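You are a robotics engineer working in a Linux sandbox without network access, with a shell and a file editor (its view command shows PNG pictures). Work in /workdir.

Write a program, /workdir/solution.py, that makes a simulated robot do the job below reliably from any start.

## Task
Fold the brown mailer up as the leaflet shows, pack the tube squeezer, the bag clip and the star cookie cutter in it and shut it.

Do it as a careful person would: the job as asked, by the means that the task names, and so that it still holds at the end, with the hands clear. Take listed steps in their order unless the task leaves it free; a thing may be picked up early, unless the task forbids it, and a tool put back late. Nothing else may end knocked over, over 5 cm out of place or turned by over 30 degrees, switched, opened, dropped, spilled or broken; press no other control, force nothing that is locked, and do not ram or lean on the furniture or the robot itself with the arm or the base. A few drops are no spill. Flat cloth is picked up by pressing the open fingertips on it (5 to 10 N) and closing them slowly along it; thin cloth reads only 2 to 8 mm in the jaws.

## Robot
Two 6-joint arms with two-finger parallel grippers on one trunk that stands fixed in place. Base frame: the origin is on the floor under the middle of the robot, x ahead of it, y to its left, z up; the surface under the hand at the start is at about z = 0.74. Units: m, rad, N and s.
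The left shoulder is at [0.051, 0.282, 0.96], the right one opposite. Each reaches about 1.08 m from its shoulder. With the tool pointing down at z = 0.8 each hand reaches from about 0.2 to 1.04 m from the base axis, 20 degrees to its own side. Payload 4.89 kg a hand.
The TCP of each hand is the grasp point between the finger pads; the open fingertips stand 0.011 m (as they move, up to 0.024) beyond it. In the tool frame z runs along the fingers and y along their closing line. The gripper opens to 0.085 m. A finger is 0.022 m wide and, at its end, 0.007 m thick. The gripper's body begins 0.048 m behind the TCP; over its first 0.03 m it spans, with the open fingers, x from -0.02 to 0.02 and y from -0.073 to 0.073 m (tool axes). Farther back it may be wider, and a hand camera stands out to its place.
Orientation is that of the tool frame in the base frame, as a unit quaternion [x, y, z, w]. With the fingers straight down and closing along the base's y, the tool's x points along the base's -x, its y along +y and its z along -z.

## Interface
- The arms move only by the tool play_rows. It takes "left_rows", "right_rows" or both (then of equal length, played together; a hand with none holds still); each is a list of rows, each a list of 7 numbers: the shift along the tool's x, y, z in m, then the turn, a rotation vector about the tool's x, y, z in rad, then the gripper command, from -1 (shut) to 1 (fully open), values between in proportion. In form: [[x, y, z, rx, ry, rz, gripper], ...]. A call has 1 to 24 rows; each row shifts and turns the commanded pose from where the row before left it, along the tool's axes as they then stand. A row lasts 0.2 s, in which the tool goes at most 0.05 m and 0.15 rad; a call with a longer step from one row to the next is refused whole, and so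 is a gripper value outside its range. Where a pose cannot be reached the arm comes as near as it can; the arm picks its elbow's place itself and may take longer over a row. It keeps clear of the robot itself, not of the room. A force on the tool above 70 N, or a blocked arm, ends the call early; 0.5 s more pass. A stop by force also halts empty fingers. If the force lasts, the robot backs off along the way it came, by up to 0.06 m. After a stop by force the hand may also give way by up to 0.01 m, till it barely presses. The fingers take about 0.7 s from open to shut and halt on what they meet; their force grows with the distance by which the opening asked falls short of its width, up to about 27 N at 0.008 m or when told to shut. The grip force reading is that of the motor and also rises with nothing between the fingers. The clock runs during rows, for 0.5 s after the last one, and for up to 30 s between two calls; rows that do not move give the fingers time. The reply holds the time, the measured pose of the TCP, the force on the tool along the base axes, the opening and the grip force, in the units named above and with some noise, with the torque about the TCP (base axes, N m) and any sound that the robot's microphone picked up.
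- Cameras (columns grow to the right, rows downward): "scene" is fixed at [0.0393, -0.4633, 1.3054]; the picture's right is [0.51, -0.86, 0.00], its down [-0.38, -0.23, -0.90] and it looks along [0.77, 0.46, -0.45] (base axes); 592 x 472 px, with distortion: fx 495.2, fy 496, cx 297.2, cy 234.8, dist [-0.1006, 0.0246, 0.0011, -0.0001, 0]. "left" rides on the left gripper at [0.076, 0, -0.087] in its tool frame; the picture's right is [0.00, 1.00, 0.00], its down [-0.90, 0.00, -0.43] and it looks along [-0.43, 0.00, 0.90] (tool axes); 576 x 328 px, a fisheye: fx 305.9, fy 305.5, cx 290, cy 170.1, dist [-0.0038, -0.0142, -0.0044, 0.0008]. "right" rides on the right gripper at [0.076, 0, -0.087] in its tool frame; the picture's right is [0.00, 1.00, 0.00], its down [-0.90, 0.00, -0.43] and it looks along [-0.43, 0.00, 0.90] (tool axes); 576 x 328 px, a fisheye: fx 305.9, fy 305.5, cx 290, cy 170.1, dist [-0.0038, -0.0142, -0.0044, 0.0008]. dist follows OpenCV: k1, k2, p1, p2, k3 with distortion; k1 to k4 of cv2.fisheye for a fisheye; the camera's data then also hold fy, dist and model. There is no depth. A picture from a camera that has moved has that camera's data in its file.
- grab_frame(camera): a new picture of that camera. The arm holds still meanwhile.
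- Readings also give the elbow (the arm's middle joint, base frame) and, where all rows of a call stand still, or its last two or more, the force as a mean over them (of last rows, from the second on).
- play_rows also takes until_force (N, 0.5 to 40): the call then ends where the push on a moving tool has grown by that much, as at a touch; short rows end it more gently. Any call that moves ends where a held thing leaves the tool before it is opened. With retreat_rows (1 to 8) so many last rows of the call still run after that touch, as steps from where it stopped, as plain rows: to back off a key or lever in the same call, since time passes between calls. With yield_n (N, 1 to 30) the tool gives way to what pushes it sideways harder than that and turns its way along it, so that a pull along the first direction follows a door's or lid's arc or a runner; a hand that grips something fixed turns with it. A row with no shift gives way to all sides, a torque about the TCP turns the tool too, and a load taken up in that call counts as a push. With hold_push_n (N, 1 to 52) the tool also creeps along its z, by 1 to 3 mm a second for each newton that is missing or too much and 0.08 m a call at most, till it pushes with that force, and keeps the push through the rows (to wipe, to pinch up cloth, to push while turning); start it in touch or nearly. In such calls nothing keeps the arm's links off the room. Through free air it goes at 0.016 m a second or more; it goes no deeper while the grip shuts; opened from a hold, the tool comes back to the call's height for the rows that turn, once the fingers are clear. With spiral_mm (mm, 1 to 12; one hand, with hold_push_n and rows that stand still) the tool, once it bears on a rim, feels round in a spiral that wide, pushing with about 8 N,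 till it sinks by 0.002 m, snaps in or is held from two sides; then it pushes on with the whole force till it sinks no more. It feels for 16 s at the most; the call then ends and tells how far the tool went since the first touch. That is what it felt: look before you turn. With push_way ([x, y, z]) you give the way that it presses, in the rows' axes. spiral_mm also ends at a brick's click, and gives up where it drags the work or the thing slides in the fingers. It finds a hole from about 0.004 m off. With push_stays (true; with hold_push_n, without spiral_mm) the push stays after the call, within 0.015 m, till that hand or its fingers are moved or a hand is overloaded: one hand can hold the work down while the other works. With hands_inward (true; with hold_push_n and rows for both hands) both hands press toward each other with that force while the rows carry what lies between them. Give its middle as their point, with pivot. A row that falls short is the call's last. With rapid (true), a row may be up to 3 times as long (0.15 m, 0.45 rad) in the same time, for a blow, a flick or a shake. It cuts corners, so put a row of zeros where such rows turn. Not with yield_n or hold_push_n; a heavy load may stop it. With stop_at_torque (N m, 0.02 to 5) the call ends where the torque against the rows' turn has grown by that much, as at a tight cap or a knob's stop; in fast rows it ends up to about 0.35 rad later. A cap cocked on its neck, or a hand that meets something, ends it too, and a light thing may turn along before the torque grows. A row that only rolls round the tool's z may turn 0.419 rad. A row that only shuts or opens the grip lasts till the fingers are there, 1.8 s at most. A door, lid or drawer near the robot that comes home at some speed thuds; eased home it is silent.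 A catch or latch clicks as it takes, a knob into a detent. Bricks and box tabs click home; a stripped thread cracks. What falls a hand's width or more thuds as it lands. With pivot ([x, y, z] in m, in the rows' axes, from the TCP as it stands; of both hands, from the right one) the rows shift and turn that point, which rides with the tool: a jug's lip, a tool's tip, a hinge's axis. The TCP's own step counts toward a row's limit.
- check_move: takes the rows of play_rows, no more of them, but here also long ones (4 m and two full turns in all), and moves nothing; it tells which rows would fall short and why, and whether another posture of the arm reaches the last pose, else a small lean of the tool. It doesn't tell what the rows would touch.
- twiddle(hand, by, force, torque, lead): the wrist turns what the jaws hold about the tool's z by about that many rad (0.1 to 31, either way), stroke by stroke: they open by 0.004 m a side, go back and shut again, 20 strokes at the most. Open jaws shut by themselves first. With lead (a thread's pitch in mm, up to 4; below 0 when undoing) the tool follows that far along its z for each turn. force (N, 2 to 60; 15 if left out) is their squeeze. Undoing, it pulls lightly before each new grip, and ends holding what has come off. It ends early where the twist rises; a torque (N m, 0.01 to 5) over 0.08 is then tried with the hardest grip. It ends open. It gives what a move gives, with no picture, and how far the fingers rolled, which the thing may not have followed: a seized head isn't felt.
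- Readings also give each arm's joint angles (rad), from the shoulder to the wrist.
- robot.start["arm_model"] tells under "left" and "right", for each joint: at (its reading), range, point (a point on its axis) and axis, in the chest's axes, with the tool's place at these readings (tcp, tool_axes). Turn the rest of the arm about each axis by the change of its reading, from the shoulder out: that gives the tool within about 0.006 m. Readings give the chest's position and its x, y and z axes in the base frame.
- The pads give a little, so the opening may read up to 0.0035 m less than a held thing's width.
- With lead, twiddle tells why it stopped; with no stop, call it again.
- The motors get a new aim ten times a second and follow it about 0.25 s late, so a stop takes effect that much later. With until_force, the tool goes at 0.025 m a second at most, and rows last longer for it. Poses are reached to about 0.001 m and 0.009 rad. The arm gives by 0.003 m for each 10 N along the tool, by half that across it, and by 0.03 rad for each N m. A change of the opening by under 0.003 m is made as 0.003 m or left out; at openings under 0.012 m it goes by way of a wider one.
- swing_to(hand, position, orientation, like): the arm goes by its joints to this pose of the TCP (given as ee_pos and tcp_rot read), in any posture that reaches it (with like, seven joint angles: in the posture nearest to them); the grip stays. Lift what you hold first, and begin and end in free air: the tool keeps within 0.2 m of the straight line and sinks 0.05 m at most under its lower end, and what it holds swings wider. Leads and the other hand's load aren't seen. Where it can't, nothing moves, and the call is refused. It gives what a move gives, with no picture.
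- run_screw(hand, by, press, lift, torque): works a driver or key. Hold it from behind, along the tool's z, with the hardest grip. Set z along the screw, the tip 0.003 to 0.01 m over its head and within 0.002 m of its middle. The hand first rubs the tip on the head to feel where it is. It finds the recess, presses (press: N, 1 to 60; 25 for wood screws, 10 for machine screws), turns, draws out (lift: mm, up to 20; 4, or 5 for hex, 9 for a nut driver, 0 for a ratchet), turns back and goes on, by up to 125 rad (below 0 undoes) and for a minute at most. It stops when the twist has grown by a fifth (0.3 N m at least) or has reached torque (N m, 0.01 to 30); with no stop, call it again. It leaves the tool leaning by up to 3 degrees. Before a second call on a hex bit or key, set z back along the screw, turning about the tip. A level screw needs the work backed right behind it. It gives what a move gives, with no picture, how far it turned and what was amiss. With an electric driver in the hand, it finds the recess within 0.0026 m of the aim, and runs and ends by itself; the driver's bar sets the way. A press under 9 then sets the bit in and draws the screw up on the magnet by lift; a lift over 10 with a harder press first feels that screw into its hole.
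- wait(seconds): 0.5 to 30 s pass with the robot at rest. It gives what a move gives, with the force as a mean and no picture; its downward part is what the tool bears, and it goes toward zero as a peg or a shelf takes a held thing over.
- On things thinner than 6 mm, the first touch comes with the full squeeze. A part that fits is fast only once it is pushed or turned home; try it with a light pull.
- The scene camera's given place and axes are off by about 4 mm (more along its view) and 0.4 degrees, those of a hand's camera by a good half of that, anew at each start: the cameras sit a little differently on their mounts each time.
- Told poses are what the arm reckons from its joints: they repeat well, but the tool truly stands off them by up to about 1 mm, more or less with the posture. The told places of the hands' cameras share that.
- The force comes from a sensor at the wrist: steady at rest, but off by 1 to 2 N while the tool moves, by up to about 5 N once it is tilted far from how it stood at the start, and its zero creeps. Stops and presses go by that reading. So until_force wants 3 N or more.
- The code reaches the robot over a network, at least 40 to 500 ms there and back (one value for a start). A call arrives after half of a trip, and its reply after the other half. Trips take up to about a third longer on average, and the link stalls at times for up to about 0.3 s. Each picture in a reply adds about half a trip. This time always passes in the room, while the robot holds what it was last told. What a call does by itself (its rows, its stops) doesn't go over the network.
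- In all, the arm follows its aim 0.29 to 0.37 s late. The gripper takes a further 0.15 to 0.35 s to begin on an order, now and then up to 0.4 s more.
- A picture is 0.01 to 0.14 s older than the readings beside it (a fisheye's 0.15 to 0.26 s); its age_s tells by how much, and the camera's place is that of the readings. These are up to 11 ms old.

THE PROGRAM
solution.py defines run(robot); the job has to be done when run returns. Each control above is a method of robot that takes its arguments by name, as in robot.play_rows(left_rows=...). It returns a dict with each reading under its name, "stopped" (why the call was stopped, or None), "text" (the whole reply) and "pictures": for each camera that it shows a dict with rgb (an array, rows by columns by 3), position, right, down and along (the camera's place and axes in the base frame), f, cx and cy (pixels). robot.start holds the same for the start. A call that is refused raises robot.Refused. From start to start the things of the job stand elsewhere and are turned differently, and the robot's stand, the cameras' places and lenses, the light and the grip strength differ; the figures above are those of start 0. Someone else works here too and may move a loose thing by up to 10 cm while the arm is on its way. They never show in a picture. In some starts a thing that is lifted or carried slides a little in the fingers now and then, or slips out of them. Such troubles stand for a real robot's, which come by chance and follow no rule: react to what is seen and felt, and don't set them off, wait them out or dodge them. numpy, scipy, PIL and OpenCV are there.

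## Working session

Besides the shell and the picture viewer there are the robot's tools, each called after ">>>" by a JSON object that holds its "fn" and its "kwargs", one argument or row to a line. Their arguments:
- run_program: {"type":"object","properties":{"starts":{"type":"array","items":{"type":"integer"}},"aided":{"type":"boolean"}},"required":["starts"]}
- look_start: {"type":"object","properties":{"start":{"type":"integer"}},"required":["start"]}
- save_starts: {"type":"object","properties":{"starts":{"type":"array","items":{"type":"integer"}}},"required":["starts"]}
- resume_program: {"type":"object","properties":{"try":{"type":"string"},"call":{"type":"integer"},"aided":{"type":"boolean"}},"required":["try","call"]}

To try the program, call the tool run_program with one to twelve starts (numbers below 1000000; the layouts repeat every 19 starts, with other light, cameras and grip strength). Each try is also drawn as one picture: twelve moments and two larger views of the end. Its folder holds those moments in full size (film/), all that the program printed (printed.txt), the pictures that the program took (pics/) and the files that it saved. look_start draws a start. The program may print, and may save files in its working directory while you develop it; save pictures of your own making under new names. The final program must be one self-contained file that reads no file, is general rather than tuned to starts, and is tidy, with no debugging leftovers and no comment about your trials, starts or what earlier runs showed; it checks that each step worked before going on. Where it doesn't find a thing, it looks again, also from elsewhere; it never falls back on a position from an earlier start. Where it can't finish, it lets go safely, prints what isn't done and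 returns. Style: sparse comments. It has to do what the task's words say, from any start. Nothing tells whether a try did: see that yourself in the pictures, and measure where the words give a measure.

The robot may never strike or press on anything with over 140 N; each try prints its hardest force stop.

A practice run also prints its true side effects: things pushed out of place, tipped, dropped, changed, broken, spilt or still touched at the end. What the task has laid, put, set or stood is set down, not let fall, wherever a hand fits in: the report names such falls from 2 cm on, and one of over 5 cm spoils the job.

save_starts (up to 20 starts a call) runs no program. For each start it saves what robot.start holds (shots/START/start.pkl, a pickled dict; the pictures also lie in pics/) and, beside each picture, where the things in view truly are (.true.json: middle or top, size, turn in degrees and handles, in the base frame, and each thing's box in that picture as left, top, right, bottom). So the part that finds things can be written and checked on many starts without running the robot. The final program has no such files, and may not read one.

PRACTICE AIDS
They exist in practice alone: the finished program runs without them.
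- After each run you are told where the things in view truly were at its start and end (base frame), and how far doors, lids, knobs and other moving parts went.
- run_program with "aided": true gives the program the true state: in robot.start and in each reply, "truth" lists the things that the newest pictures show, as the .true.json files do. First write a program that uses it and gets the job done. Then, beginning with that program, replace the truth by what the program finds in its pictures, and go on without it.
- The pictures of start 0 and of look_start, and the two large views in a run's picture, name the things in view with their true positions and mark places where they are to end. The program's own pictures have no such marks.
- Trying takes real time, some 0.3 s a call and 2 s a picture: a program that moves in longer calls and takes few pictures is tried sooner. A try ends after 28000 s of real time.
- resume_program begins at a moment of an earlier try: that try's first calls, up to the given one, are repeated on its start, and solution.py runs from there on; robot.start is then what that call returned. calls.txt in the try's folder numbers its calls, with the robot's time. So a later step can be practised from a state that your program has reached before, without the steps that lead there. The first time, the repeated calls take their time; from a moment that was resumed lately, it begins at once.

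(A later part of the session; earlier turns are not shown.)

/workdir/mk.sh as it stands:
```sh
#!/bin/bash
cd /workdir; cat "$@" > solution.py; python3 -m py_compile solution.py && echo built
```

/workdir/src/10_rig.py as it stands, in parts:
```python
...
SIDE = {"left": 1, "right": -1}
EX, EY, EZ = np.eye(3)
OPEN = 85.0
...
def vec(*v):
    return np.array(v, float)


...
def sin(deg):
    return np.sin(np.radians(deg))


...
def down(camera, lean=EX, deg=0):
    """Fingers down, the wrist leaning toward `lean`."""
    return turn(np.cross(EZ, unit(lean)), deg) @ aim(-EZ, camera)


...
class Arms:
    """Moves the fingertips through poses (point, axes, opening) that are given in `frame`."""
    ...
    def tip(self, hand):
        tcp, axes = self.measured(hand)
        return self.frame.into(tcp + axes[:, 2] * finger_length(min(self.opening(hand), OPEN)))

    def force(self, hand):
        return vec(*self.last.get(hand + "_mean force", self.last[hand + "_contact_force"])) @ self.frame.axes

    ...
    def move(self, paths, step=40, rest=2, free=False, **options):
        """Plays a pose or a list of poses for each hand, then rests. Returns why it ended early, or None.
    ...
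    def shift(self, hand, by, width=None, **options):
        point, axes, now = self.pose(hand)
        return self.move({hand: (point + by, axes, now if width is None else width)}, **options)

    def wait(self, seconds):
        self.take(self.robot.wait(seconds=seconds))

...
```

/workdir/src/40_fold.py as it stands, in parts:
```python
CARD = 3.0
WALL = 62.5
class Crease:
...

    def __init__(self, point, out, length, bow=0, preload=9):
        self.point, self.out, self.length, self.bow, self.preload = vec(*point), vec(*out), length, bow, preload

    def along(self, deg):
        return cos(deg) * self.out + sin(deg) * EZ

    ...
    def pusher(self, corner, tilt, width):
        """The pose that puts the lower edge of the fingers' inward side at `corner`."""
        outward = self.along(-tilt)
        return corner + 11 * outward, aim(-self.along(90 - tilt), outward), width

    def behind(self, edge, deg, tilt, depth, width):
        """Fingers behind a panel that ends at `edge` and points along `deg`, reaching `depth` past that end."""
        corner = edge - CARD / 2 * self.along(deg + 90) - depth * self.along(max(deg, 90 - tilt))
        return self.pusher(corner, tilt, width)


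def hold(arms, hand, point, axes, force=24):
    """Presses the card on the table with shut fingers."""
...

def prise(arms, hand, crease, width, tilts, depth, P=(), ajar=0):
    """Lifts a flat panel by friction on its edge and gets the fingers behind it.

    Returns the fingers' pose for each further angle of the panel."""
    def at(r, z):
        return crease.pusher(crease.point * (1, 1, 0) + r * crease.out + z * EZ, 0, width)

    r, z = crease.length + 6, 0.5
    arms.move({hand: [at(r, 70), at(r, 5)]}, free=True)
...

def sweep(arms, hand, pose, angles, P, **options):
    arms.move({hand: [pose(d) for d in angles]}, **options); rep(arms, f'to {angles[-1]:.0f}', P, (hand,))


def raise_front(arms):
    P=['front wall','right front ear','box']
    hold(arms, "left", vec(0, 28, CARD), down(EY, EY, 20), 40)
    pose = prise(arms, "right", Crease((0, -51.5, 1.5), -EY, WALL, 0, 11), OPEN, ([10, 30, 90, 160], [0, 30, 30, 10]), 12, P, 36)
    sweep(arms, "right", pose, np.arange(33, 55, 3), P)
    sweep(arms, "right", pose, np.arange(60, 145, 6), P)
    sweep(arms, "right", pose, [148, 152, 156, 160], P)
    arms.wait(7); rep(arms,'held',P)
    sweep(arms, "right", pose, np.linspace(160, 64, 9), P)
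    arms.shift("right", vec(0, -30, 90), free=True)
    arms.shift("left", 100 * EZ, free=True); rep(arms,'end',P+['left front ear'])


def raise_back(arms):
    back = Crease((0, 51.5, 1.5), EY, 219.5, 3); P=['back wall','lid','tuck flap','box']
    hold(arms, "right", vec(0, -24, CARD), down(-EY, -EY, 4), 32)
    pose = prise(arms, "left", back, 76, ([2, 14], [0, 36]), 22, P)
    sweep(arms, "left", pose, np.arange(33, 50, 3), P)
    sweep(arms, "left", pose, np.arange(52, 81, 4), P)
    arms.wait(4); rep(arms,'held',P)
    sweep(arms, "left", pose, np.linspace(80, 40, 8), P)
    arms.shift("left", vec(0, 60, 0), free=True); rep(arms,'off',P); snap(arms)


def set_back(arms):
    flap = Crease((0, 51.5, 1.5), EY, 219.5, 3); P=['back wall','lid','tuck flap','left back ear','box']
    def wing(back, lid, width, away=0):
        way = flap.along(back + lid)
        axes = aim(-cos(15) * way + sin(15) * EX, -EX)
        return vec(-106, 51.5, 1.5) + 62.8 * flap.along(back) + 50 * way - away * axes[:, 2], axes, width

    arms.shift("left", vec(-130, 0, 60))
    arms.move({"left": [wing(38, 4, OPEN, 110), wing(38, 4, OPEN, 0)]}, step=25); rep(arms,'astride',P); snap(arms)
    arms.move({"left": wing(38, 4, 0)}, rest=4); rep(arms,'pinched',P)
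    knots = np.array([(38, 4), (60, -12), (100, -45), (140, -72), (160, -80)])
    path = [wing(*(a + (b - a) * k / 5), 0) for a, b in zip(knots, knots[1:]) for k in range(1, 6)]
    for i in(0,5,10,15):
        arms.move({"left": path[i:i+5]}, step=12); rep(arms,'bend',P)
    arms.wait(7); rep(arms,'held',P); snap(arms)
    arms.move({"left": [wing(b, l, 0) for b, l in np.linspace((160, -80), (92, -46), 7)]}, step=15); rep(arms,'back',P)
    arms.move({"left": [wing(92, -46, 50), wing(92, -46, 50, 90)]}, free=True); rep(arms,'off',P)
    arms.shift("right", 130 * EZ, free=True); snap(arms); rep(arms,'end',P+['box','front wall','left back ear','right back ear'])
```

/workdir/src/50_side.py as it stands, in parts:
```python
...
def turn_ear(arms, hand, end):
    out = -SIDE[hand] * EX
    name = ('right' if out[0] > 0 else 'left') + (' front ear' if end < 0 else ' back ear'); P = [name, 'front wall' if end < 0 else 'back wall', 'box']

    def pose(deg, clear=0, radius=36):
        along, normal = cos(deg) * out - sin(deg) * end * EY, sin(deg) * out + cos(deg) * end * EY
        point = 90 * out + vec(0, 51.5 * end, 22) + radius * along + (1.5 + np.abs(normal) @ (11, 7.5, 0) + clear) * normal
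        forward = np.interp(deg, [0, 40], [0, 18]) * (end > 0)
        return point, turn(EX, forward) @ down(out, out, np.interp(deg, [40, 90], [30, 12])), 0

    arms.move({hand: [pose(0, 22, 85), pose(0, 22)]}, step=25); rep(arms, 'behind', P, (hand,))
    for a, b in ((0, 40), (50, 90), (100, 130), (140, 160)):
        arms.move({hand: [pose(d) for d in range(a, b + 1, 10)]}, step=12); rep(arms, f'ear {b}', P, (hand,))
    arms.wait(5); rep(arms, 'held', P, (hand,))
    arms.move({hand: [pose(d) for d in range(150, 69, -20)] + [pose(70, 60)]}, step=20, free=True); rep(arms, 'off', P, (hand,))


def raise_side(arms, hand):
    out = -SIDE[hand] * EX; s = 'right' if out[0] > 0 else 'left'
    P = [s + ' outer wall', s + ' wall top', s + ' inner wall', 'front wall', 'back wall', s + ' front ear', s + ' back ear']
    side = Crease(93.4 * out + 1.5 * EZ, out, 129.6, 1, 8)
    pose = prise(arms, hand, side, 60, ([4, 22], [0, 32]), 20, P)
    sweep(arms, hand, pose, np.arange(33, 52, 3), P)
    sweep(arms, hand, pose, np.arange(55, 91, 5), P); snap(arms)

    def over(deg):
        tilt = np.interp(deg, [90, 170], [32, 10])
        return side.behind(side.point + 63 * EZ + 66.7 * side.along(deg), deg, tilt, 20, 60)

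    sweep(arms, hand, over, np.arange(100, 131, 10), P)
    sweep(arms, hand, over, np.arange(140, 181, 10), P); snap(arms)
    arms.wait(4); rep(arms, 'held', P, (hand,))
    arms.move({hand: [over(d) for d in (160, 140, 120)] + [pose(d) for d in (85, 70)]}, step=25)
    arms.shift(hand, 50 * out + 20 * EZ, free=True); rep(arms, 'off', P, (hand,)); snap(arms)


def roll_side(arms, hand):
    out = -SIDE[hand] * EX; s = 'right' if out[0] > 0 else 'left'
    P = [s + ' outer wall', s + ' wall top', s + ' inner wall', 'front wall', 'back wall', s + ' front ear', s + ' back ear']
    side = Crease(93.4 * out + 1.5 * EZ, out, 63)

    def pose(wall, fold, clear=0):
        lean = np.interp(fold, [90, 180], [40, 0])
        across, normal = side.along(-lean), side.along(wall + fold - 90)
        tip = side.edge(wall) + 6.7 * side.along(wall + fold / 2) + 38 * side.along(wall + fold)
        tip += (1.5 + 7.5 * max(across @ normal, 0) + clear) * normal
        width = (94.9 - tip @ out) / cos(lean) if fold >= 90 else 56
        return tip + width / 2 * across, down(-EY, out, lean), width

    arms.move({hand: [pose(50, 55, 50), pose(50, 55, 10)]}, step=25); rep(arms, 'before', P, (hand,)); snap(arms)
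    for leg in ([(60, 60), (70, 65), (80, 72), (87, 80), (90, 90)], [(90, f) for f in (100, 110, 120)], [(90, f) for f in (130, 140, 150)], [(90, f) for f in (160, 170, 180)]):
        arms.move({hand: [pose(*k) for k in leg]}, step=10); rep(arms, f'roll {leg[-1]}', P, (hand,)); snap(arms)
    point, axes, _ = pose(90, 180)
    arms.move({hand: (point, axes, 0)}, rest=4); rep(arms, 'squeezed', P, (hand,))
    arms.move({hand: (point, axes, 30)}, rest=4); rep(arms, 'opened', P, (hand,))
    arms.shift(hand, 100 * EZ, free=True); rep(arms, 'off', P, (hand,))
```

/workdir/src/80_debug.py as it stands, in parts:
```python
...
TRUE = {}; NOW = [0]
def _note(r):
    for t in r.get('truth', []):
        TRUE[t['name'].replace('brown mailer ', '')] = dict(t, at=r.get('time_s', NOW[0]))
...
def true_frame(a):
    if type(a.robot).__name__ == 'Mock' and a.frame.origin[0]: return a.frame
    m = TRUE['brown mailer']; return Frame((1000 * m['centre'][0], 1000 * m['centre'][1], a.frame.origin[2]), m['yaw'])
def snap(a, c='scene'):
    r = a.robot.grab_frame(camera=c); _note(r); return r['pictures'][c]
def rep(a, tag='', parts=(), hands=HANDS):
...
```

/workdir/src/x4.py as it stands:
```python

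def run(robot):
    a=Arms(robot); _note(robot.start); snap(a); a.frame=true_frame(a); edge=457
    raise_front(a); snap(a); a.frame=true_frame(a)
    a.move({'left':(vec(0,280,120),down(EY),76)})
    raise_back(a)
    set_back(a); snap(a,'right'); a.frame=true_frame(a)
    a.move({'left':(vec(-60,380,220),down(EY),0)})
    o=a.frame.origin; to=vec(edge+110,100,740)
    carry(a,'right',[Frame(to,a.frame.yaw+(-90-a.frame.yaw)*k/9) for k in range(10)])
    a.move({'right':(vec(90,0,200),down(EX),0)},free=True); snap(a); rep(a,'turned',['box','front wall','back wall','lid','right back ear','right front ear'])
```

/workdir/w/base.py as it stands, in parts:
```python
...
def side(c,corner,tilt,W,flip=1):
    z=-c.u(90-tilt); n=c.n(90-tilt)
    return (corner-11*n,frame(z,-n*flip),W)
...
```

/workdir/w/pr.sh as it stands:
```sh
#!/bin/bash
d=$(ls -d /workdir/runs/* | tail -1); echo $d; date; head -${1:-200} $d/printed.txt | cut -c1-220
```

>>> {"fn": "resume_program", "kwargs": {
  "try": "023_start4",
  "call": 160,
  "aided": true
}}

```text
start 4: the program ran to its end; ended at 374 s after 7 calls; force stops 0; side effects: post mailer is still touched; picture: runs/026_start4/film.png
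truly, at the start (base frame, m): brown mailer middle [0.616, -0.037, 0.741], turned -101.0 degrees; tube squeezer middle [0.724, -0.266, 0.748], turned 28.0 degrees; brown mailer inside top [0.62, -0.038, 0.743], turned -101.0 degrees; bag clip middle [0.76, 0.167, 0.748], turned 44.0 degrees; star cookie cutter middle [0.602, 0.307, 0.748], turned 109.0 degrees; brown mailer right inner wall middle [0.58, -0.228, 0.741], turned to -0.0 degrees (shut 90.0, open 0.0); brown mailer right wall top middle [0.586, -0.194, 0.741], turned to -0.0 degrees (shut 90.0, open 0.0); brown mailer right front ear middle [0.515, -0.133, 0.741], turned to -0.0 degrees (shut 90.0, open 0.0); brown mailer right outer wall middle [0.593, -0.16, 0.741], turned to -0.0 degrees (shut 90.0, open 0.0); brown mailer left inner wall middle [0.653, 0.153, 0.741], turned to -0.0 degrees (shut 90.0, open 0.0); brown mailer right back ear middle [0.675, -0.163, 0.741], turned to 0.0 degrees (shut 90.0, open 0.0); brown mailer left wall top middle [0.647, 0.119, 0.741], turned to -0.0 degrees (shut 90.0, open 0.0); brown mailer left front ear middle [0.558, 0.088, 0.741], turned to -0.0 degrees (shut 90.0, open 0.0); brown mailer left outer wall middle [0.64, 0.085, 0.741], turned to -0.0 degrees (shut 90.0, open 0.0); brown mailer front wall middle [0.535, -0.022, 0.741], turned to 0.0 degrees (shut 90.0, open 0.0); brown mailer left back ear middle [0.718, 0.058, 0.741], turned to 0.0 degrees (shut 90.0, open 0.0)
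truly, at the end (base frame, m): brown mailer middle [0.571, 0.095, 0.741], turned -88.0 degrees; tube squeezer middle [0.56, -0.42, 0.748], turned 0.0 degrees; brown mailer inside top [0.575, 0.095, 0.743], turned -88.0 degrees; bag clip middle [0.561, 0.56, 0.748], turned 0.0 degrees; star cookie cutter middle [0.661, 0.559, 0.748], turned 179.0 degrees; brown mailer right inner wall middle [0.575, -0.008, 0.807], turned to 73.0 degrees (shut 90.0, open 0.0); brown mailer front wall middle [0.508, 0.092, 0.771], turned to 68.5 degrees (shut 90.0, open 0.0); brown mailer back wall middle [0.635, 0.097, 0.771], turned to 66.5 degrees (shut 90.0, open 0.0); brown mailer left outer wall middle [0.566, 0.219, 0.742], turned to 0.4 degrees (shut 90.0, open 0.0); brown mailer right wall top middle [0.576, -0.037, 0.795], turned to 37.7 degrees (shut 90.0, open 0.0); brown mailer left front ear middle [0.503, 0.204, 0.769], turned to -0.6 degrees (shut 90.0, open 0.0); brown mailer left back ear middle [0.63, 0.21, 0.769], turned to -1.0 degrees (shut 90.0, open 0.0); brown mailer right front ear middle [0.533, 0.001, 0.778], turned to 85.7 degrees (shut 90.0, open 0.0); brown mailer right back ear middle [0.617, 0.005, 0.778], turned to 85.1 degrees (shut 90.0, open 0.0); brown mailer right outer wall middle [0.576, -0.018, 0.767], turned to 52.5 degrees (shut 90.0, open 0.0); brown mailer left wall top middle [0.564, 0.254, 0.742], turned to 0.3 degrees (shut 90.0, open 0.0)
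truly, parts that move: brown mailer right inner wall turns from 90 (shut) to 0 (open) degrees: -0 at the start, -0 to 122.4 on the way, 73 at the end; brown mailer right wall top turns from 90 (shut) to 0 (open) degrees: -0 at the start, -0.3 to 67.9 on the way, 37.7 at the end; brown mailer right front ear turns from 90 (shut) to 0 (open) degrees: -0 at the start, -0.8 to 157.1 on the way, 85.7 at the end; brown mailer right outer wall turns from 90 (shut) to 0 (open) degrees: -0 at the start, -0 to 92.5 on the way, 52.5 at the end; brown mailer left inner wall turns from 90 (shut) to 0 (open) degrees: -0 at the start, -0 to -0 on the way, 0 at the end; brown mailer right back ear turns from 90 (shut) to 0 (open) degrees: 0 at the start, -1.1 to 145.4 on the way, 85.1 at the end; brown mailer left wall top turns from 90 (shut) to 0 (open) degrees: -0 at the start, -0 to 0.3 on the way, 0.3 at the end; brown mailer left front ear turns from 90 (shut) to 0 (open) degrees: -0 at the start, -0.8 to -0 on the way, -0.6 at the end
[90.3  0.4 27.7]
down t=364 r:[90.3  0.5 27.4] F[ 0.5 -2.4 12.5] w9.4 row=90.3 rwt=57.0 riw=122.4 fw=69.6 bw=67.9 rfe=89.7 rbe=89.7 box[0. 0.]0
down t=366 r:[90.3  0.5 27.3] F[ 1.8 -4.6 21.4] w9.4 row=90.3 rwt=57.0 riw=122.4 fw=69.3 bw=67.7 rfe=89.7 rbe=89.7 box[0. 0.]0
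down t=367 r:[90.2  0.5 25.7] F[ 2.8 -5.5 26.5] w9.4 row=90.3 rwt=57.1 riw=122.3 fw=69.1 bw=67.6 rfe=89.7 rbe=89.7 box[0. 1.]0
down t=369 r:[90.1  1.5 21.8] F[ 2.9 -3.9 27.2] w9.4 row=90.3 rwt=57.3 riw=122.2 fw=68.9 bw=67.4 rfe=89.7 rbe=89.7 box[0. 1.]0
open t=372 r:[90.4 -0.1 10.7] F[-1.1 -0.8  0.8] w30.8 row=89.3 rwt=49.4 riw=109.5 fw=68.5 bw=67.2 rfe=89.1 rbe=89.1 box[10.  -0.3]0
off t=374 r:[ 90.4   0.2 110.2] F[-0.2 -1.1  0.7] w30.4 row=52.5 rwt=37.7 riw=73.0 fw=68.5 bw=66.5 rfe=85.7 rbe=85.1 box[6.  0.8]0
```

```bash
cd /workdir; python3 - <<'E'
s=open('src/40_fold.py').read()
i=s.index("def prise("); j=s.index("def sweep(")
s=s[:i]+'''def prise(arms, hand, crease, width, arm, ajar, tilts, depth, P=()):
    """Bends a flat panel's last `arm` mm up by friction on its edge so that they stay ajar, then scoops the panel.

    Returns the fingers' pose for each further angle of the panel."""
    def at(r, z):
        return crease.pusher(crease.point * (1, 1, 0) + r * crease.out + z * EZ, 0, width)

    r, z = crease.length + 6, 0.5
    arms.move({hand: [at(r, 70), at(r, 5)]}, free=True)
    zero = arms.force(hand)
    while z > -3.5 and (arms.force(hand) - zero)[2] < 1.8:
        z -= 0.7
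        arms.move({hand: at(r, z)})
    rep(arms, f'table {z:.1f}', P, (hand,))
    r = crease.length
    for _ in range(12):
        arms.move({hand: at(r, z)}, step=2)
        felt = (arms.force(hand) - zero) @ crease.out
        if felt > 9:
            break
        r -= np.clip((10.5 - felt) / 3.5, 0.6, 1.5)
    found = (arms.tip(hand) - crease.point) @ crease.out - 11 - crease.length
    rep(arms, f'in {r - crease.length:.1f} {felt:.1f} found {found:.1f}', P, (hand,))
    r -= found
    crease.point += found * crease.out

    def lifted(deg):
        edge = crease.point + (crease.length - arm) * crease.out + (arm + r - crease.length) * crease.along(deg)
        return crease.behind(edge, deg, 0, -z, width)

    def pose(deg):
        edge = crease.point + (crease.length - crease.bow) * crease.along(deg)
        tilt = np.interp(deg, *tilts) * np.clip((crease.length * sin(min(deg, 90)) - 15) / 14, 0, 1)
        return crease.behind(edge, deg, tilt, np.interp(deg + tilt, [55, 85], [10, depth]), width)

    sweep(arms, hand, lifted, ajar * np.linspace(0, 1, 21)[1:] ** 1.5, P)
    arms.wait(2)
    arms.move({hand: [lifted(0.8 * ajar), at(r + 10, 0.6 * arm * sin(ajar)), at(r + 10, 5)]}, step=10); rep(arms, 'ajar', P, (hand,))
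    begin = np.degrees(15 / crease.length)
    arms.move({hand: pose(begin)}, step=4); rep(arms, 'again', P, (hand,))
    sweep(arms, hand, pose, begin + (30 - begin) * np.linspace(0, 1, 15)[1:] ** 2, P)
    return pose


'''+s[j:]
s=s.replace("def __init__(self, point, out, length, bow=0, preload=9):\n        self.point, self.out, self.length, self.bow, self.preload = vec(*point), vec(*out), length, bow, preload",
"def __init__(self, point, out, length, bow=0):\n        self.point, self.out, self.length, self.bow = vec(*point), vec(*out), length, bow")
s=s.replace("-EY, WALL, 0, 11), OPEN, ([10, 30, 90, 160], [0, 30, 30, 10]), 12, P, 36)","-EY, WALL, 0.7), OPEN, WALL, 36, ([90, 150], [30, 12]), 12, P)")
s=s.replace("np.arange(60, 145, 6), P)\n    sweep(arms, \"right\", pose, [148, 152, 156, 160], P)","np.arange(60, 151, 6), P)").replace("np.linspace(160, 64, 9)","np.linspace(150, 64, 9)")
s=s.replace("back, 76, ([2, 14], [0, 36]), 22, P)","back, 76, 156.7, 30, ([0], [36]), 22, P)")
s=s.replace("(140, -72), (160, -80)]","(130, -68), (150, -80)]").replace("np.linspace((160, -80), (92, -46), 7)","np.linspace((150, -80), (88, -46), 7)").replace("wing(92, -46, 50), wing(92, -46, 50, 90)","wing(88, -46, 50), wing(88, -46, 50, 90)")
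open('src/40_fold.py','w').write(s)
s=open('src/50_side.py').read()
s=s.replace("129.6, 1, 8)\n    pose = prise(arms, hand, side, 60, ([4, 22], [0, 32]), 20, P)","129.6, 4.5)\n    pose = prise(arms, hand, side, 60, 64, 50, ([0], [32]), 20, P)")
s=s.replace("[pose(0, 22, 85), pose(0, 22)]","[pose(0, 27, 85), pose(0, 27)]")
s=s.replace("def raise_side(",'''def stroke_ear(arms, hand, end):
    out = -SIDE[hand] * EX; P = ['front wall', 'back wall', 'box']
    axes = down(out, out, 5)
    arms.move({hand: [(91 * out + vec(0, 44 * end, z), axes, 0) for z in (95, 70)]}, free=True)
    arms.move({hand: [(91 * out + vec(0, y * end, z), axes, 0) for y, z in ((44, 60.5), (24, 58))]}, step=5); rep(arms, 'stroked', P, (hand,))
    arms.shift(hand, 30 * EZ, free=True); rep(arms, 'off', P, (hand,))


def raise_side(''')
s=s.replace("""    arms.wait(4); rep(arms, 'held', P, (hand,))
    arms.move({hand: [over""","""    arms.move({hand: [(x * out + z * EZ, down(out), 60) for x, z in ((66, 70), (82, 70), (82, 63))]}, step=4); rep(arms, 'pressed', P, (hand,))
    arms.wait(4); rep(arms, 'held', P, (hand,))
    arms.shift(hand, 8 * EZ, rest=0)
    arms.move({hand: [over""")
s=s.replace("""    arms.move({hand: (point, axes, 30)}, rest=4)""","""    arms.move({hand: (point - 4 * EZ, axes, 0)}, step=2); rep(arms, 'pushed', P, (hand,))
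    arms.move({hand: (point, axes, 0)}, step=2)
    arms.move({hand: (point, axes, 30)}, rest=4)""")
s=s.replace("+ 38 * side.along(wall + fold)","+ np.interp(fold, [90, 180], [32, 46]) * side.along(wall + fold)")
open('src/50_side.py','w').write(s)
E
cat >> src/x4.py <<'E'
    if type(robot).__name__!='Mock' and TRUE['back wall']['now']<60: return
    a.frame=true_frame(a)
    a.move({'right':(vec(200,80,120),down(EX,EX,30),0)})
    hold(a,'left',vec(-30,0,CARD),down(-EX,-EX,15),36)
    turn_ear(a,'right',1); turn_ear(a,'right',-1); snap(a)
    a.shift('right',vec(0,0,80))
    rep(a,'ears',['box','front wall','back wall','lid','right front ear','right back ear'])
    a.frame=true_frame(a)
    stroke_ear(a,'right',-1); stroke_ear(a,'right',1)
    a.shift('right',vec(140,0,0))
    raise_side(a,'right'); a.frame=true_frame(a); roll_side(a,'right'); snap(a,'right'); snap(a)
E
./mk.sh src/10_rig.py src/40_fold.py src/50_side.py src/80_debug.py src/x4.py; python3 w/mock.py 4 0.65 0.076 -4 | grep -E '!!|mock' | head -20
```

```text
built
mock done t=368 calls=183
```

>>> {"fn": "resume_program", "kwargs": {
  "try": "019_start4",
  "call": 42,
  "aided": true
}}

```text
start 4: the program ran to its end; ended at 429 s after 144 calls; force stops 0; side effects: post mailer is still touched; picture: runs/027_start4/film.png
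truly, at the start (base frame, m): brown mailer middle [0.616, -0.037, 0.741], turned -101.0 degrees; tube squeezer middle [0.724, -0.266, 0.748], turned 28.0 degrees; brown mailer inside top [0.62, -0.038, 0.743], turned -101.0 degrees; bag clip middle [0.76, 0.167, 0.748], turned 44.0 degrees; star cookie cutter middle [0.602, 0.307, 0.748], turned 109.0 degrees; brown mailer right inner wall middle [0.58, -0.228, 0.741], turned to -0.0 degrees (shut 90.0, open 0.0); brown mailer right wall top middle [0.586, -0.194, 0.741], turned to -0.0 degrees (shut 90.0, open 0.0); brown mailer right front ear middle [0.515, -0.133, 0.741], turned to -0.0 degrees (shut 90.0, open 0.0); brown mailer right outer wall middle [0.593, -0.16, 0.741], turned to -0.0 degrees (shut 90.0, open 0.0); brown mailer left inner wall middle [0.653, 0.153, 0.741], turned to -0.0 degrees (shut 90.0, open 0.0); brown mailer right back ear middle [0.675, -0.163, 0.741], turned to 0.0 degrees (shut 90.0, open 0.0); brown mailer left wall top middle [0.647, 0.119, 0.741], turned to -0.0 degrees (shut 90.0, open 0.0); brown mailer left front ear middle [0.558, 0.088, 0.741], turned to -0.0 degrees (shut 90.0, open 0.0); brown mailer left outer wall middle [0.64, 0.085, 0.741], turned to -0.0 degrees (shut 90.0, open 0.0); brown mailer front wall middle [0.535, -0.022, 0.741], turned to 0.0 degrees (shut 90.0, open 0.0); brown mailer left back ear middle [0.718, 0.058, 0.741], turned to 0.0 degrees (shut 90.0, open 0.0)
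truly, at the end (base frame, m): brown mailer middle [0.569, 0.101, 0.741], turned -89.0 degrees; tube squeezer middle [0.56, -0.42, 0.748], turned 0.0 degrees; brown mailer inside top [0.573, 0.101, 0.743], turned -89.0 degrees; bag clip middle [0.561, 0.56, 0.748], turned 0.0 degrees; star cookie cutter middle [0.661, 0.559, 0.748], turned 179.0 degrees; brown mailer front wall middle [0.515, 0.1, 0.773], turned to 85.6 degrees (shut 90.0, open 0.0); brown mailer back wall middle [0.625, 0.102, 0.773], turned to 80.8 degrees (shut 90.0, open 0.0); brown mailer right inner wall middle [0.571, -0.004, 0.811], turned to 68.9 degrees (shut 90.0, open 0.0); brown mailer left outer wall middle [0.566, 0.226, 0.742], turned to 0.2 degrees (shut 90.0, open 0.0); brown mailer left front ear middle [0.509, 0.212, 0.771], turned to -9.6 degrees (shut 90.0, open 0.0); brown mailer left back ear middle [0.628, 0.214, 0.77], turned to -13.0 degrees (shut 90.0, open 0.0); brown mailer right wall top middle [0.572, -0.032, 0.794], turned to 33.0 degrees (shut 90.0, open 0.0); brown mailer right back ear middle [0.605, 0.011, 0.775], turned to 87.1 degrees (shut 90.0, open 0.0); brown mailer right front ear middle [0.54, 0.01, 0.773], turned to 89.4 degrees (shut 90.0, open 0.0); brown mailer right lid wing middle [0.672, -0.002, 0.834], turned to 0.1 degrees (shut 90.0, open 0.0); brown mailer right outer wall middle [0.571, -0.012, 0.766], turned to 51.7 degrees (shut 90.0, open 0.0)
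truly, parts that move: brown mailer right inner wall turns from 90 (shut) to 0 (open) degrees: -0 at the start, -0 to 121.7 on the way, 68.9 at the end; brown mailer right wall top turns from 90 (shut) to 0 (open) degrees: -0 at the start, -0.3 to 60 on the way, 33 at the end; brown mailer right front ear turns from 90 (shut) to 0 (open) degrees: -0 at the start, -23.1 to 157.5 on the way, 89.4 at the end; brown mailer right outer wall turns from 90 (shut) to 0 (open) degrees: -0 at the start, -0 to 90.5 on the way, 51.7 at the end; brown mailer left inner wall turns from 90 (shut) to 0 (open) degrees: -0 at the start, -0 to -0 on the way, 0 at the end; brown mailer right back ear turns from 90 (shut) to 0 (open) degrees: 0 at the start, -27.9 to 148.8 on the way, 87.1 at the end; brown mailer left wall top turns from 90 (shut) to 0 (open) degrees: -0 at the start, -0 to -0 on the way, -0 at the end; brown mailer left front ear turns from 90 (shut) to 0 (open) degrees: -0 at the start, -23.1 to 0.2 on the way, -9.6 at the end
nd 0.7 t=361 r:[234.7  -0.1  -0.5] F[10.6 -1.3  5.8] w60.5 row=0.0 rwt=0.3 riw=0.2 fw=85.6 bw=81.1 rfe=92.1 rbe=87.0?
to 50 t=366 r:[212.5   0.1  47.3] F[ 5.6 -0.9  4. ] w60.5 row=-0.0 rwt=13.2 riw=38.2 fw=85.6 bw=81.0 rfe=92.1 rbe=87.0?
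ajar t=372 r:[241.8  -0.5   5.5] F[-0.4  0.   0.1] w60.1 row=0.2 rwt=0.8 riw=18.6 fw=85.6 bw=81.0 rfe=92.1 rbe=87.0?
again t=374 r:[230.9  -0.    5.2] F[ 6.5 -0.3  2.3] w60.1 row=-0.0 rwt=0.8 riw=19.3 fw=85.6 bw=81.0 rfe=92.1 rbe=87.0?
to 30 t=378 r:[206.   0.  47.] F[ 1.8 -0.7  0.3] w60.1 row=12.0 rwt=7.2 riw=29.4 fw=85.6 bw=81.0 rfe=92.1 rbe=87.0?
to 51 t=381 r:[173.7  -0.4  76. ] F[ 2.9 -0.1  1.1] w60.1 row=25.2 rwt=13.4 riw=42.4 fw=85.6 bw=81.0 rfe=92.1 rbe=87.0
to 90 t=384 r:[105.1  -0.3 101.4] F[ 1.6 -0.6  2. ] w60.5 row=65.2 rwt=12.3 riw=44.8 fw=85.6 bw=81.0 rfe=92.1 rbe=87.0
to 130 t=386 r:[76.1 -0.1 98.2] F[ 1.  -0.8  1.2] w60.5 row=87.5 rwt=9.0 riw=38.3 fw=85.6 bw=81.0 rfe=92.1 rbe=88.9
to 180 t=388 r:[58.3  0.1 66.1] F[ 0.9 -0.4  4.7] w60.5 row=90.5 rwt=38.1 riw=71.3 fw=85.6 bw=80.9 rfe=92.3 rbe=91.0
pressed t=392 r:[82.6  0.  66.3] F[-0.1 -0.7  6.8] w60.5 row=69.0 rwt=37.5 riw=77.4 fw=85.6 bw=80.9 rfe=92.1 rbe=86.5
held t=396 r:[82.6  0.  66.3] F[ 0.  -0.9  7.4] w60.5 row=69.0 rwt=37.5 riw=77.4 fw=85.6 bw=81.0 rfe=92.1 rbe=86.4
off t=402 r:[190.8  -0.2 114. ] F[ 1.4 -0.8  0.6] w60.1 row=47.7? rwt=19.3 riw=44.0 fw=85.6 bw=80.9 rfe=92.1 rbe=87.1
before t=406 r:[163.7  -0.6  73.6] F[ 1.6 -0.7  1.5] w57.3 row=47.7 rwt=19.3 riw=43.9 fw=85.6 bw=80.9 rfe=92.1 rbe=87.1
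roll (90, 90) t=410 r:[75.7 -0.5 55.7] F[ 1.6 -0.8  2.5] w50.3 row=87.7 rwt=27.5 riw=63.2 fw=85.6 bw=80.8 rfe=92.1 rbe=88.9
roll (90, 120) t=413 r:[74.5 -0.7 42. ] F[1.3 0.1 2.5] w43.7 row=89.6 rwt=36.4 riw=82.1 fw=85.6 bw=80.8 rfe=92.1 rbe=89.4
roll (90, 150) t=415 r:[79.2 -0.8 29. ] F[ 0.9 -1.2  2.3] w31.6 row=88.3 rwt=35.9 riw=111.0 fw=85.6 bw=80.8 rfe=91.1 rbe=89.1
roll (90, 180) t=418 r:[89.8 -0.2 19.7] F[-2.5 -0.7  2.4] w9.4 row=90.4 rwt=57.7 riw=121.7 fw=85.6 bw=80.9 rfe=89.9 rbe=89.9
squeezed t=421 r:[89.8 -0.3 19.5] F[-1.6  1.5  2.1] w9.4 row=90.4 rwt=59.4 riw=120.2 fw=85.7 bw=80.9 rfe=89.9 rbe=89.9
pushed t=422 r:[89.8 -0.4 19.5] F[-0.1 -0.8 11.2] w9.4 row=90.4 rwt=59.8 riw=119.8 fw=85.7 bw=80.9 rfe=89.9 rbe=89.9
opened t=427 r:[89.8 -0.4 18.6] F[-1.3 -0.2  0.6] w30.4 row=89.6 rwt=52.2 riw=113.9 fw=85.6 bw=80.9 rfe=89.6 rbe=89.4
off t=429 r:[ 89.8  -0.3 119.1] F[-0.1 -1.   0.5] w30.0 row=51.7 rwt=33.0 riw=68.9 fw=85.6 bw=80.8 rfe=89.4 rbe=87.1
```

```bash
cd /workdir; w/pr.sh 66 | cut -c1-170
```

```text
/workdir/runs/027_start4
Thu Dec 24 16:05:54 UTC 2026
hold [-1.7 -1.4 37.7] t=104 l:[ 0.7 27.6  5.5] F[-1.6 -1.1 37.8] w0.0
table -1.6 t=113 r:[  -0.2 -130.6   -0.3] F[-1.7 -1.4  2.9] w85.0 fw=0.0 rfe=-0.0 box[0. 0.]0
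in -2.7 10.9 found 0.5 t=118 r:[   0.4 -125.5   -0.4] F[ -0.8 -11.1   4.2] w85.0 fw=-0.0 rfe=0.0 box[0. 0.]0
to 36 t=123 r:[   0.4 -115.8   33.1] F[  0.  -11.9   1.9] w85.0 fw=32.0 rfe=0.0 box[0. 0.]0
ajar t=128 r:[   0.3 -132.3    4.9] F[-0.3 -0.1 -0.1] w85.0 fw=13.7 rfe=0.0 box[0. 0.]0
again t=130 r:[  -0.2 -123.4    4.7] F[-0.2 -1.6 -0. ] w85.0 fw=13.7 rfe=0.0 box[0. 0.]0
to 30 t=134 r:[  -0.1 -111.    15.9] F[-0.6 -4.7 -1.1] w85.0 fw=28.6 rfe=0.0 box[0. 0.]0
to 54 t=136 r:[  0.  -93.6  34.5] F[ 0.3 -5.3 -0.6] w85.0 fw=52.6 rfe=0.0 box[0. 0.]0
to 150 t=141 r:[  0.6 -21.8  29.4] F[ -2.9 -10.5   9.3] w85.4 fw=143.7 rfe=-18.7 box[0. 0.]0
held t=149 l:[ 0.6 28.4  5.6] F[-1.4  1.2 37.3] w0.0 r:[  0.7 -21.2  28.4] F[-1.5 -7.6  6.9] w85.4 fw=144.8 rfe=-23.1 box[-0.1  1. ]0
to 64 t=152 r:[  0.1 -84.6  39.8] F[-0.5 -1.1  0.8] w85.0 fw=85.5 rfe=-9.8 box[-0.1  1. ]0
end t=155 l:[-3.2 27.6 87.8] F[-0.3 -0.2 -0.1] w0.0 r:[   0.2 -114.3  129.4] F[-0.4 -0.9  0.7] w85.0 fw=85.4 rfe=-9.8 box[-1.1  0.9]0 lfe=-9.8
hold [-1.2 -0.  29.9] t=169 r:[  0.1 -24.1   2.7] F[-1.3  0.2 29.6] w0.0
table -0.9 t=174 l:[  0.9 288.   -0.3] F[ 0.9 -0.4  3.5] w76.8 bw=0.0 l=-0.0 tf=0.0 box[0. 0.]0
in -4.1 11.7 found -0.7 t=182 l:[  1.2 281.3  -0.1] F[-0.  10.7  3.5] w76.8 bw=0.0 l=-0.0 tf=-0.0 box[ 0.1 -1. ]0
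to 30 t=187 l:[  0.9 261.4  76. ] F[ 0.1 10.5  3.3] w76.8 bw=1.2 l=23.4 tf=11.2 box[ 0.1 -1. ]0
ajar t=193 l:[  0.  287.7   4.3] F[-0.4 -0.6  0.2] w76.4 bw=-0.0 l=7.3 tf=1.0 box[ 0.1 -1. ]0
again t=195 l:[  0.9 279.1   4.2] F[0.7 3.4 0.9] w76.4 bw=-0.0 l=7.4 tf=1.0 box[ 0.1 -1. ]0
to 30 t=200 l:[  1.  239.6  89.1] F[-0.4  2.6 -0.4] w76.4 bw=12.4 l=22.4 tf=3.9 box[ 0.1 -1. ]0
to 48 t=202 l:[  0.5 193.1 135.9] F[-1.   2.6 -0.8] w76.4 bw=25.8 l=29.1 tf=4.9 box[ 0.1 -1. ]0
to 80 t=205 l:[  0.7  95.1 185.2] F[ 0.1  2.  -0.2] w76.4 bw=58.9 l=29.0 tf=4.5 box[ 0.1 -1. ]0
held t=210 l:[  0.7  94.8 184.8] F[0.1 2.4 0.3] w76.4 r:[  0.2 -24.9   2.6] F[-1.2 -2.4 30.2] w0.0 bw=59.0 l=29.0 tf=4.5 box[ 0.1 -1. ]0
to 40 t=213 l:[  0.6 216.5 117.1] F[ 0.3  0.7 -0.6] w76.4 bw=29.7 l=13.5 tf=1.5 box[ 0.1 -1. ]0
off t=214 l:[  0.5 275.4 117.1] F[-0.5  1.  -0.2] w76.4 r:[  0.2 -24.9   2.6] F[-1.2 -1.8 30.1] w0.0 bw=28.6 l=13.1 tf=1.4 box[ 0.1 -1. ]0
astride t=222 l:[-105.5  138.4   73.9] F[ 0.3  0.8 -1.1] w85.0 r:[  0.2 -24.8   2.6] F[-1.3 -2.  30.2] w0.0 bw=28.6 l=13.1 tf=1.4 lbe=0.1 box[ 0.1 -1. ]0
pinched t=225 l:[-105.1  139.4   73.8] F[ 1.7  3.3 -1.6] w2.7 r:[  0.2 -24.8   2.6] F[-1.2 -2.2 30.3] w0.0 bw=36.1 l=6.7 tf=1.4 lbe=0.1 box[ 0.1 -1. ]0
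bend t=228 l:[-105.3  118.5   93.2] F[-0.2  6.4 -1.1] w3.1 r:[  0.2 -24.8   2.6] F[-1.  -2.2 30.2] w0.0 bw=55.9 l=-6.2 tf=1.4 lbe=0.1 box[ 0.1 -1. ]0
bend t=230 l:[-105.5   72.   106.5] F[-3.4  5.9  5.8] w2.7 r:[  0.2 -24.9   2.6] F[-0.5 -2.2 29.9] w0.0 bw=96.5 l=-40.5 tf=1.4 lbe=0.1 box[ 0.1 -1. ]0
bend t=232 l:[-105.4   35.5   96.2] F[-3.7  2.2  6.1] w2.7 r:[  0.2 -24.9   2.6] F[-0.6 -2.1 29.9] w0.0 bw=128.4 l=-66.2 tf=1.4 lbe=0.1 box[ 0.1 -1. ]0
bend t=234 l:[-105.4   15.8   85.1] F[-5.   3.9 14.6] w2.7 r:[  0.4 -24.9   2.6] F[-0.2 -2.1 29.6] w0.0 bw=146.0 l=-76.0 tf=1.3 lbe=-24.9 box[ 0.1 -1. ]0
held t=242 l:[-105.3   15.3   83.7] F[-4.1  1.7 10.4] w2.7 r:[  0.5 -24.9   2.6] F[-0.2 -2.1 29.7] w0.0 bw=146.9 l=-77.1 tf=1.3 lbe=-27.9 box[ 0.1 -1. ]0
back t=246 l:[-105.1   91.1   98.5] F[-1.4  0.7  0.3] w2.7 r:[  0.4 -24.9   2.6] F[-0.5 -2.2 30. ] w0.0 bw=87.7 l=-45.9 tf=1.3 lbe=-13.2 box[ 0.1 -1. ]0
off t=249 l:[-128.6  155.7  156.1] F[-0.9  0.7 -1. ] w49.5 r:[  0.4 -24.9   2.6] F[-0.4 -2.3 30.1] w0.0 bw=80.7 l=-45.6 tf=1.3 lbe=-13.2 box[ 0.1 -1. ]0
end t=251 l:[-127.8  155.8  155.9] F[ 0.5  0.4 -1.4] w49.5 r:[ -3.  -25.7 117.5] F[-1.1 -0.5  0.4] w0.0 bw=80.2 l=-45.4 tf=1.3 lbe=-13.2 box[-0.9 -2.1]0 box[-0.9 -2.1]0 f
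pinched t=264 r:[  0.6 -53.   32.3] F[-0.5 -0.3  0.2] w2.7 fw=89.8 box[ 0.1 -2. ]0
carried t=270 r:[-133.8   16.    32.1] F[ 0.8 -0.5  2.3] w3.1 fw=89.6 box[-82.6  20.3]-86
turned t=282 l:[-358.1   48.   220.2] F[ 0.3 -0.2  0.4] w0.0 r:[ 90.1   0.3 200.7] F[-0.4 -0.5 -0. ] w0.0 box[-1.  0.]0 fw=85.5 bw=77.7 l=-44.5 rbe=-13.2 rfe=-9.7
hold [-0.5 -2.7 33.1] t=293 l:[-29.1   0.3   4.6] F[-0.3 -3.1 33.1] w0.0
behind t=295 r:[126.8  86.3  21.8] F[ 0.7 -0.   0.5] w0.0 rbe=-12.3 bw=77.7 box[0. 0.]0
ear 40 t=298 r:[128.   39.3  23.5] F[2.3 3.3 1.5] w0.0 rbe=37.1 bw=94.3 box[0. 0.]0
ear 90 t=300 r:[103.6  14.7  22.4] F[ 1.7  0.6 -0.4] w0.0 rbe=87.7 bw=91.2 box[0. 0.]0
ear 130 t=303 r:[78.9 14.4 21.6] F[ 1.4 -0.7  0.7] w0.0 rbe=123.0 bw=86.3 box[0. 0.]0
ear 160 t=305 r:[61.5 27.  21.1] F[ 1.1 -0.6  0. ] w0.0 rbe=148.8 bw=78.5 box[0. 0.]0
held t=311 r:[61.6 27.  21.2] F[ 0.9 -0.7  0.2] w0.0 rbe=148.6 bw=78.2 box[0. 0.]0
off t=314 r:[173.1  43.2  21.5] F[ 0.5 -0.6  0.2] w0.0 rbe=87.1 bw=77.7 box[0. 0.]0
behind t=316 r:[125.9 -88.1  22.5] F[ 1.  -0.5  0.5] w0.0 rfe=-9.7 fw=85.4 box[0. 0.]0
ear 40 t=319 r:[126.9 -40.8  22.4] F[ 0.9 -4.5  0.7] w0.0 rfe=29.5 fw=95.2 box[0. 0.]0
ear 90 t=321 r:[102.6 -16.5  21.8] F[ 1.6 -0.7 -0.4] w0.0 rfe=89.2 fw=91.9 box[0. 2.]1
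ear 130 t=323 r:[ 78.4 -15.1  22.2] F[ 1.4 -0.1  0.7] w0.0 rfe=129.7 fw=86.8 box[0. 2.]1
ear 160 t=325 r:[ 60.3 -28.4  22. ] F[1.  0.1 0.3] w0.0 rfe=157.5 fw=74.3 box[0. 2.]1
held t=331 r:[ 60.4 -28.3  22.1] F[1.  0.1 0. ] w0.0 rfe=157.2 fw=74.1 box[0. 2.]1
off t=334 r:[171.9 -43.4  21.9] F[ 0.7 -0.8  0.6] w0.0 rfe=92.1 fw=73.9 box[0. 2.]1
ears t=336 l:[-29.7   1.3   4.6] F[-1.  -0.1 32.8] w0.0 r:[172.7 -43.2 102.1] F[ 0.8 -1.   0.5] w0.0 box[0. 2.]1 fw=73.9 bw=77.7 l=-43.9 rfe=92.1 rbe=87.0
stroked t=341 r:[ 90.5 -23.5  59. ] F[-0.6 -1.1  3.2] w0.0 fw=92.9 bw=77.7 box[0. 0.]0
off t=342 r:[ 90.8 -24.2  88.1] F[ 0.3 -0.7 -0.1] w0.0 fw=85.7 bw=77.7 box[0. 0.]0
stroked t=346 r:[90.5 25.  59.3] F[0.1 0.8 3.8] w0.0 fw=85.6 bw=92.7 box[0. 0.]0
off t=348 r:[90.9 23.8 88.1] F[ 0.4 -0.6  0.3] w0.0 fw=85.6 bw=81.1 box[0. 0.]0
table -1.6 t=356 r:[240.    0.1  -0. ] F[ 0.7 -2.3  5.1] w60.5 row=0.0 rwt=0.3 riw=0.2 fw=85.6 bw=81.1 rfe=92.1 rbe=87.0?
in -2.1 10.9 found 0.7 t=361 r:[234.7  -0.1  -0.5] F[10.6 -1.3  5.8] w60.5 row=0.0 rwt=0.3 riw=0.2 fw=85.6 bw=81.1 rfe=92.1 rbe=87.0?
to 50 t=366 r:[212.5   0.1  47.3] F[ 5.6 -0.9  4. ] w60.5 row=-0.0 rwt=13.2 riw=38.2 fw=85.6 bw=81.0 rfe=92.1 rbe=87.0?
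ajar t=372 r:[241.8  -0.5   5.5] F[-0.4  0.   0.1] w60.1 row=0.2 rwt=0.8 riw=18.6 fw=85.6 bw=81.0 rfe=92.1 rbe=87.0?
again t=374 r:[230.9  -0.    5.2] F[ 6.5 -0.3  2.3] w60.1 row=-0.0 rwt=0.8 riw=19.3 fw=85.6 bw=81.0 rfe=92.1 rbe=87.0?
to 30 t=378 r:[206.   0.  47.] F[ 1.8 -0.7  0.3] w60.1 row=12.0 rwt=7.2 riw=29.4 fw=85.6 bw=81.0 rfe=92.1 rbe=87.0?
to 51 t=381 r:[173.7  -0.4  76. ] F[ 2.9 -0.1  1.1] w60.1 row=25.2 rwt=13.4 riw=42.4 fw=85.6 bw=81.0 rfe=92.1 rbe=87.0
to 90 t=384 r:[105.1  -0.3 101.4] F[ 1.6 -0.6  2. ] w60.5 row=65.2 rwt=12.3 riw=44.8 fw=85.6 bw=81.0 rfe=92.1 rbe=87.0
to 130 t=386 r:[76.1 -0.1 98.2] F[ 1.  -0.8  1.2] w60.5 row=87.5 rwt=9.0 riw=38.3 fw=85.6 bw=81.0 rfe=92.1 rbe=88.9
```

```bash
cd /workdir; grep -nE " (34[5-9]|35[0-2]|37[89]|38[01])\." runs/027_start4/calls.txt | tr '\n' ';'; python3 - <<'E'
s=open('src/50_side.py').read()
i=s.index("    sweep(arms, hand, pose, np.arange(55, 91, 5), P)"); j=s.index("def roll_side(")
s=s[:i]+'''
    def over(wall, top, tilt, reach):
        deg = wall + top + 32
        hinge = side.point + 63 * side.along(wall) + 6.7 * side.along(wall + top)
        return side.pusher(hinge + reach * side.along(deg) + 1.5 * side.along(deg - 90), tilt, 60)

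    for leg in ([(40, 10, 32, 38), (55, 10, 32, 34), (70, 10, 30, 32), (82, 12, 25, 30), (91, 15, 20, 30)], [(91, 30, 12, 30), (91, 45, 5, 30), (91, 57, 0, 30)]):
        arms.move({hand: [over(*k) for k in leg]}, step=10); rep(arms, f'over {leg[-1]}', P, (hand,))
    for k in range(3):
        arms.shift(hand, -5 * EZ, step=3); rep(arms, 'press', P, (hand,))
    arms.wait(4); rep(arms, 'held', P, (hand,))
    arms.move({hand: [over(91, 55, 0, 30), over(80, 45, 10, 30), over(60, 40, 20, 30), over(40, 35, 25, 30)]}, step=15)
    arms.shift(hand, 50 * out + 20 * EZ, free=True); rep(arms, 'off', P, (hand,)); snap(arms)


'''+s[j:]
s=s.replace("6.7 * side.along(wall + fold / 2) + np.interp(fold, [90, 180], [32, 46])","6.7 * side.along(wall + min(fold - 20, 90)) + np.interp(fold, [100, 180], [30, 48])")
s=s.replace("[pose(50, 55, 50), pose(50, 55, 10)]","[pose(48, 70, 50), pose(48, 70, 10)]").replace("[(60, 60), (70, 65), (80, 72), (87, 80), (90, 90)]","[(58, 72), (68, 76), (78, 80), (86, 85), (90, 90)]")
s=s.replace("if fold >= 90 else 56","if fold >= 90 else 52")
i=s.index("    arms.move({hand: (point, axes, 0)}, rest=4); rep(arms, 'squeezed'"); j=s.index("    arms.move({hand: (point, axes, 30)}, rest=4)")
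s=s[:i]+'''    arms.move({hand: (point - 4 * EZ, axes, 6.5)}, rest=4); rep(arms, 'squeezed', P, (hand,))
'''+s[j:]
open('src/50_side.py','w').write(s)
E
cat > src/x5.py <<'E'

def run(robot):
    a=Arms(robot); _note(robot.start); snap(a); a.frame=true_frame(a)
    raise_side(a,'right'); a.frame=true_frame(a); roll_side(a,'right'); snap(a,'right'); snap(a)
E
./mk.sh src/10_rig.py src/40_fold.py src/50_side.py src/80_debug.py src/x5.py
```

```text
143:143 346.5 s play_rows;144:144 348.0 s play_rows;145:145 350.0 s play_rows;146:146 352.2 s play_rows;157:157 378.0 s play_rows;158:158 380.6 s play_rows;built
```

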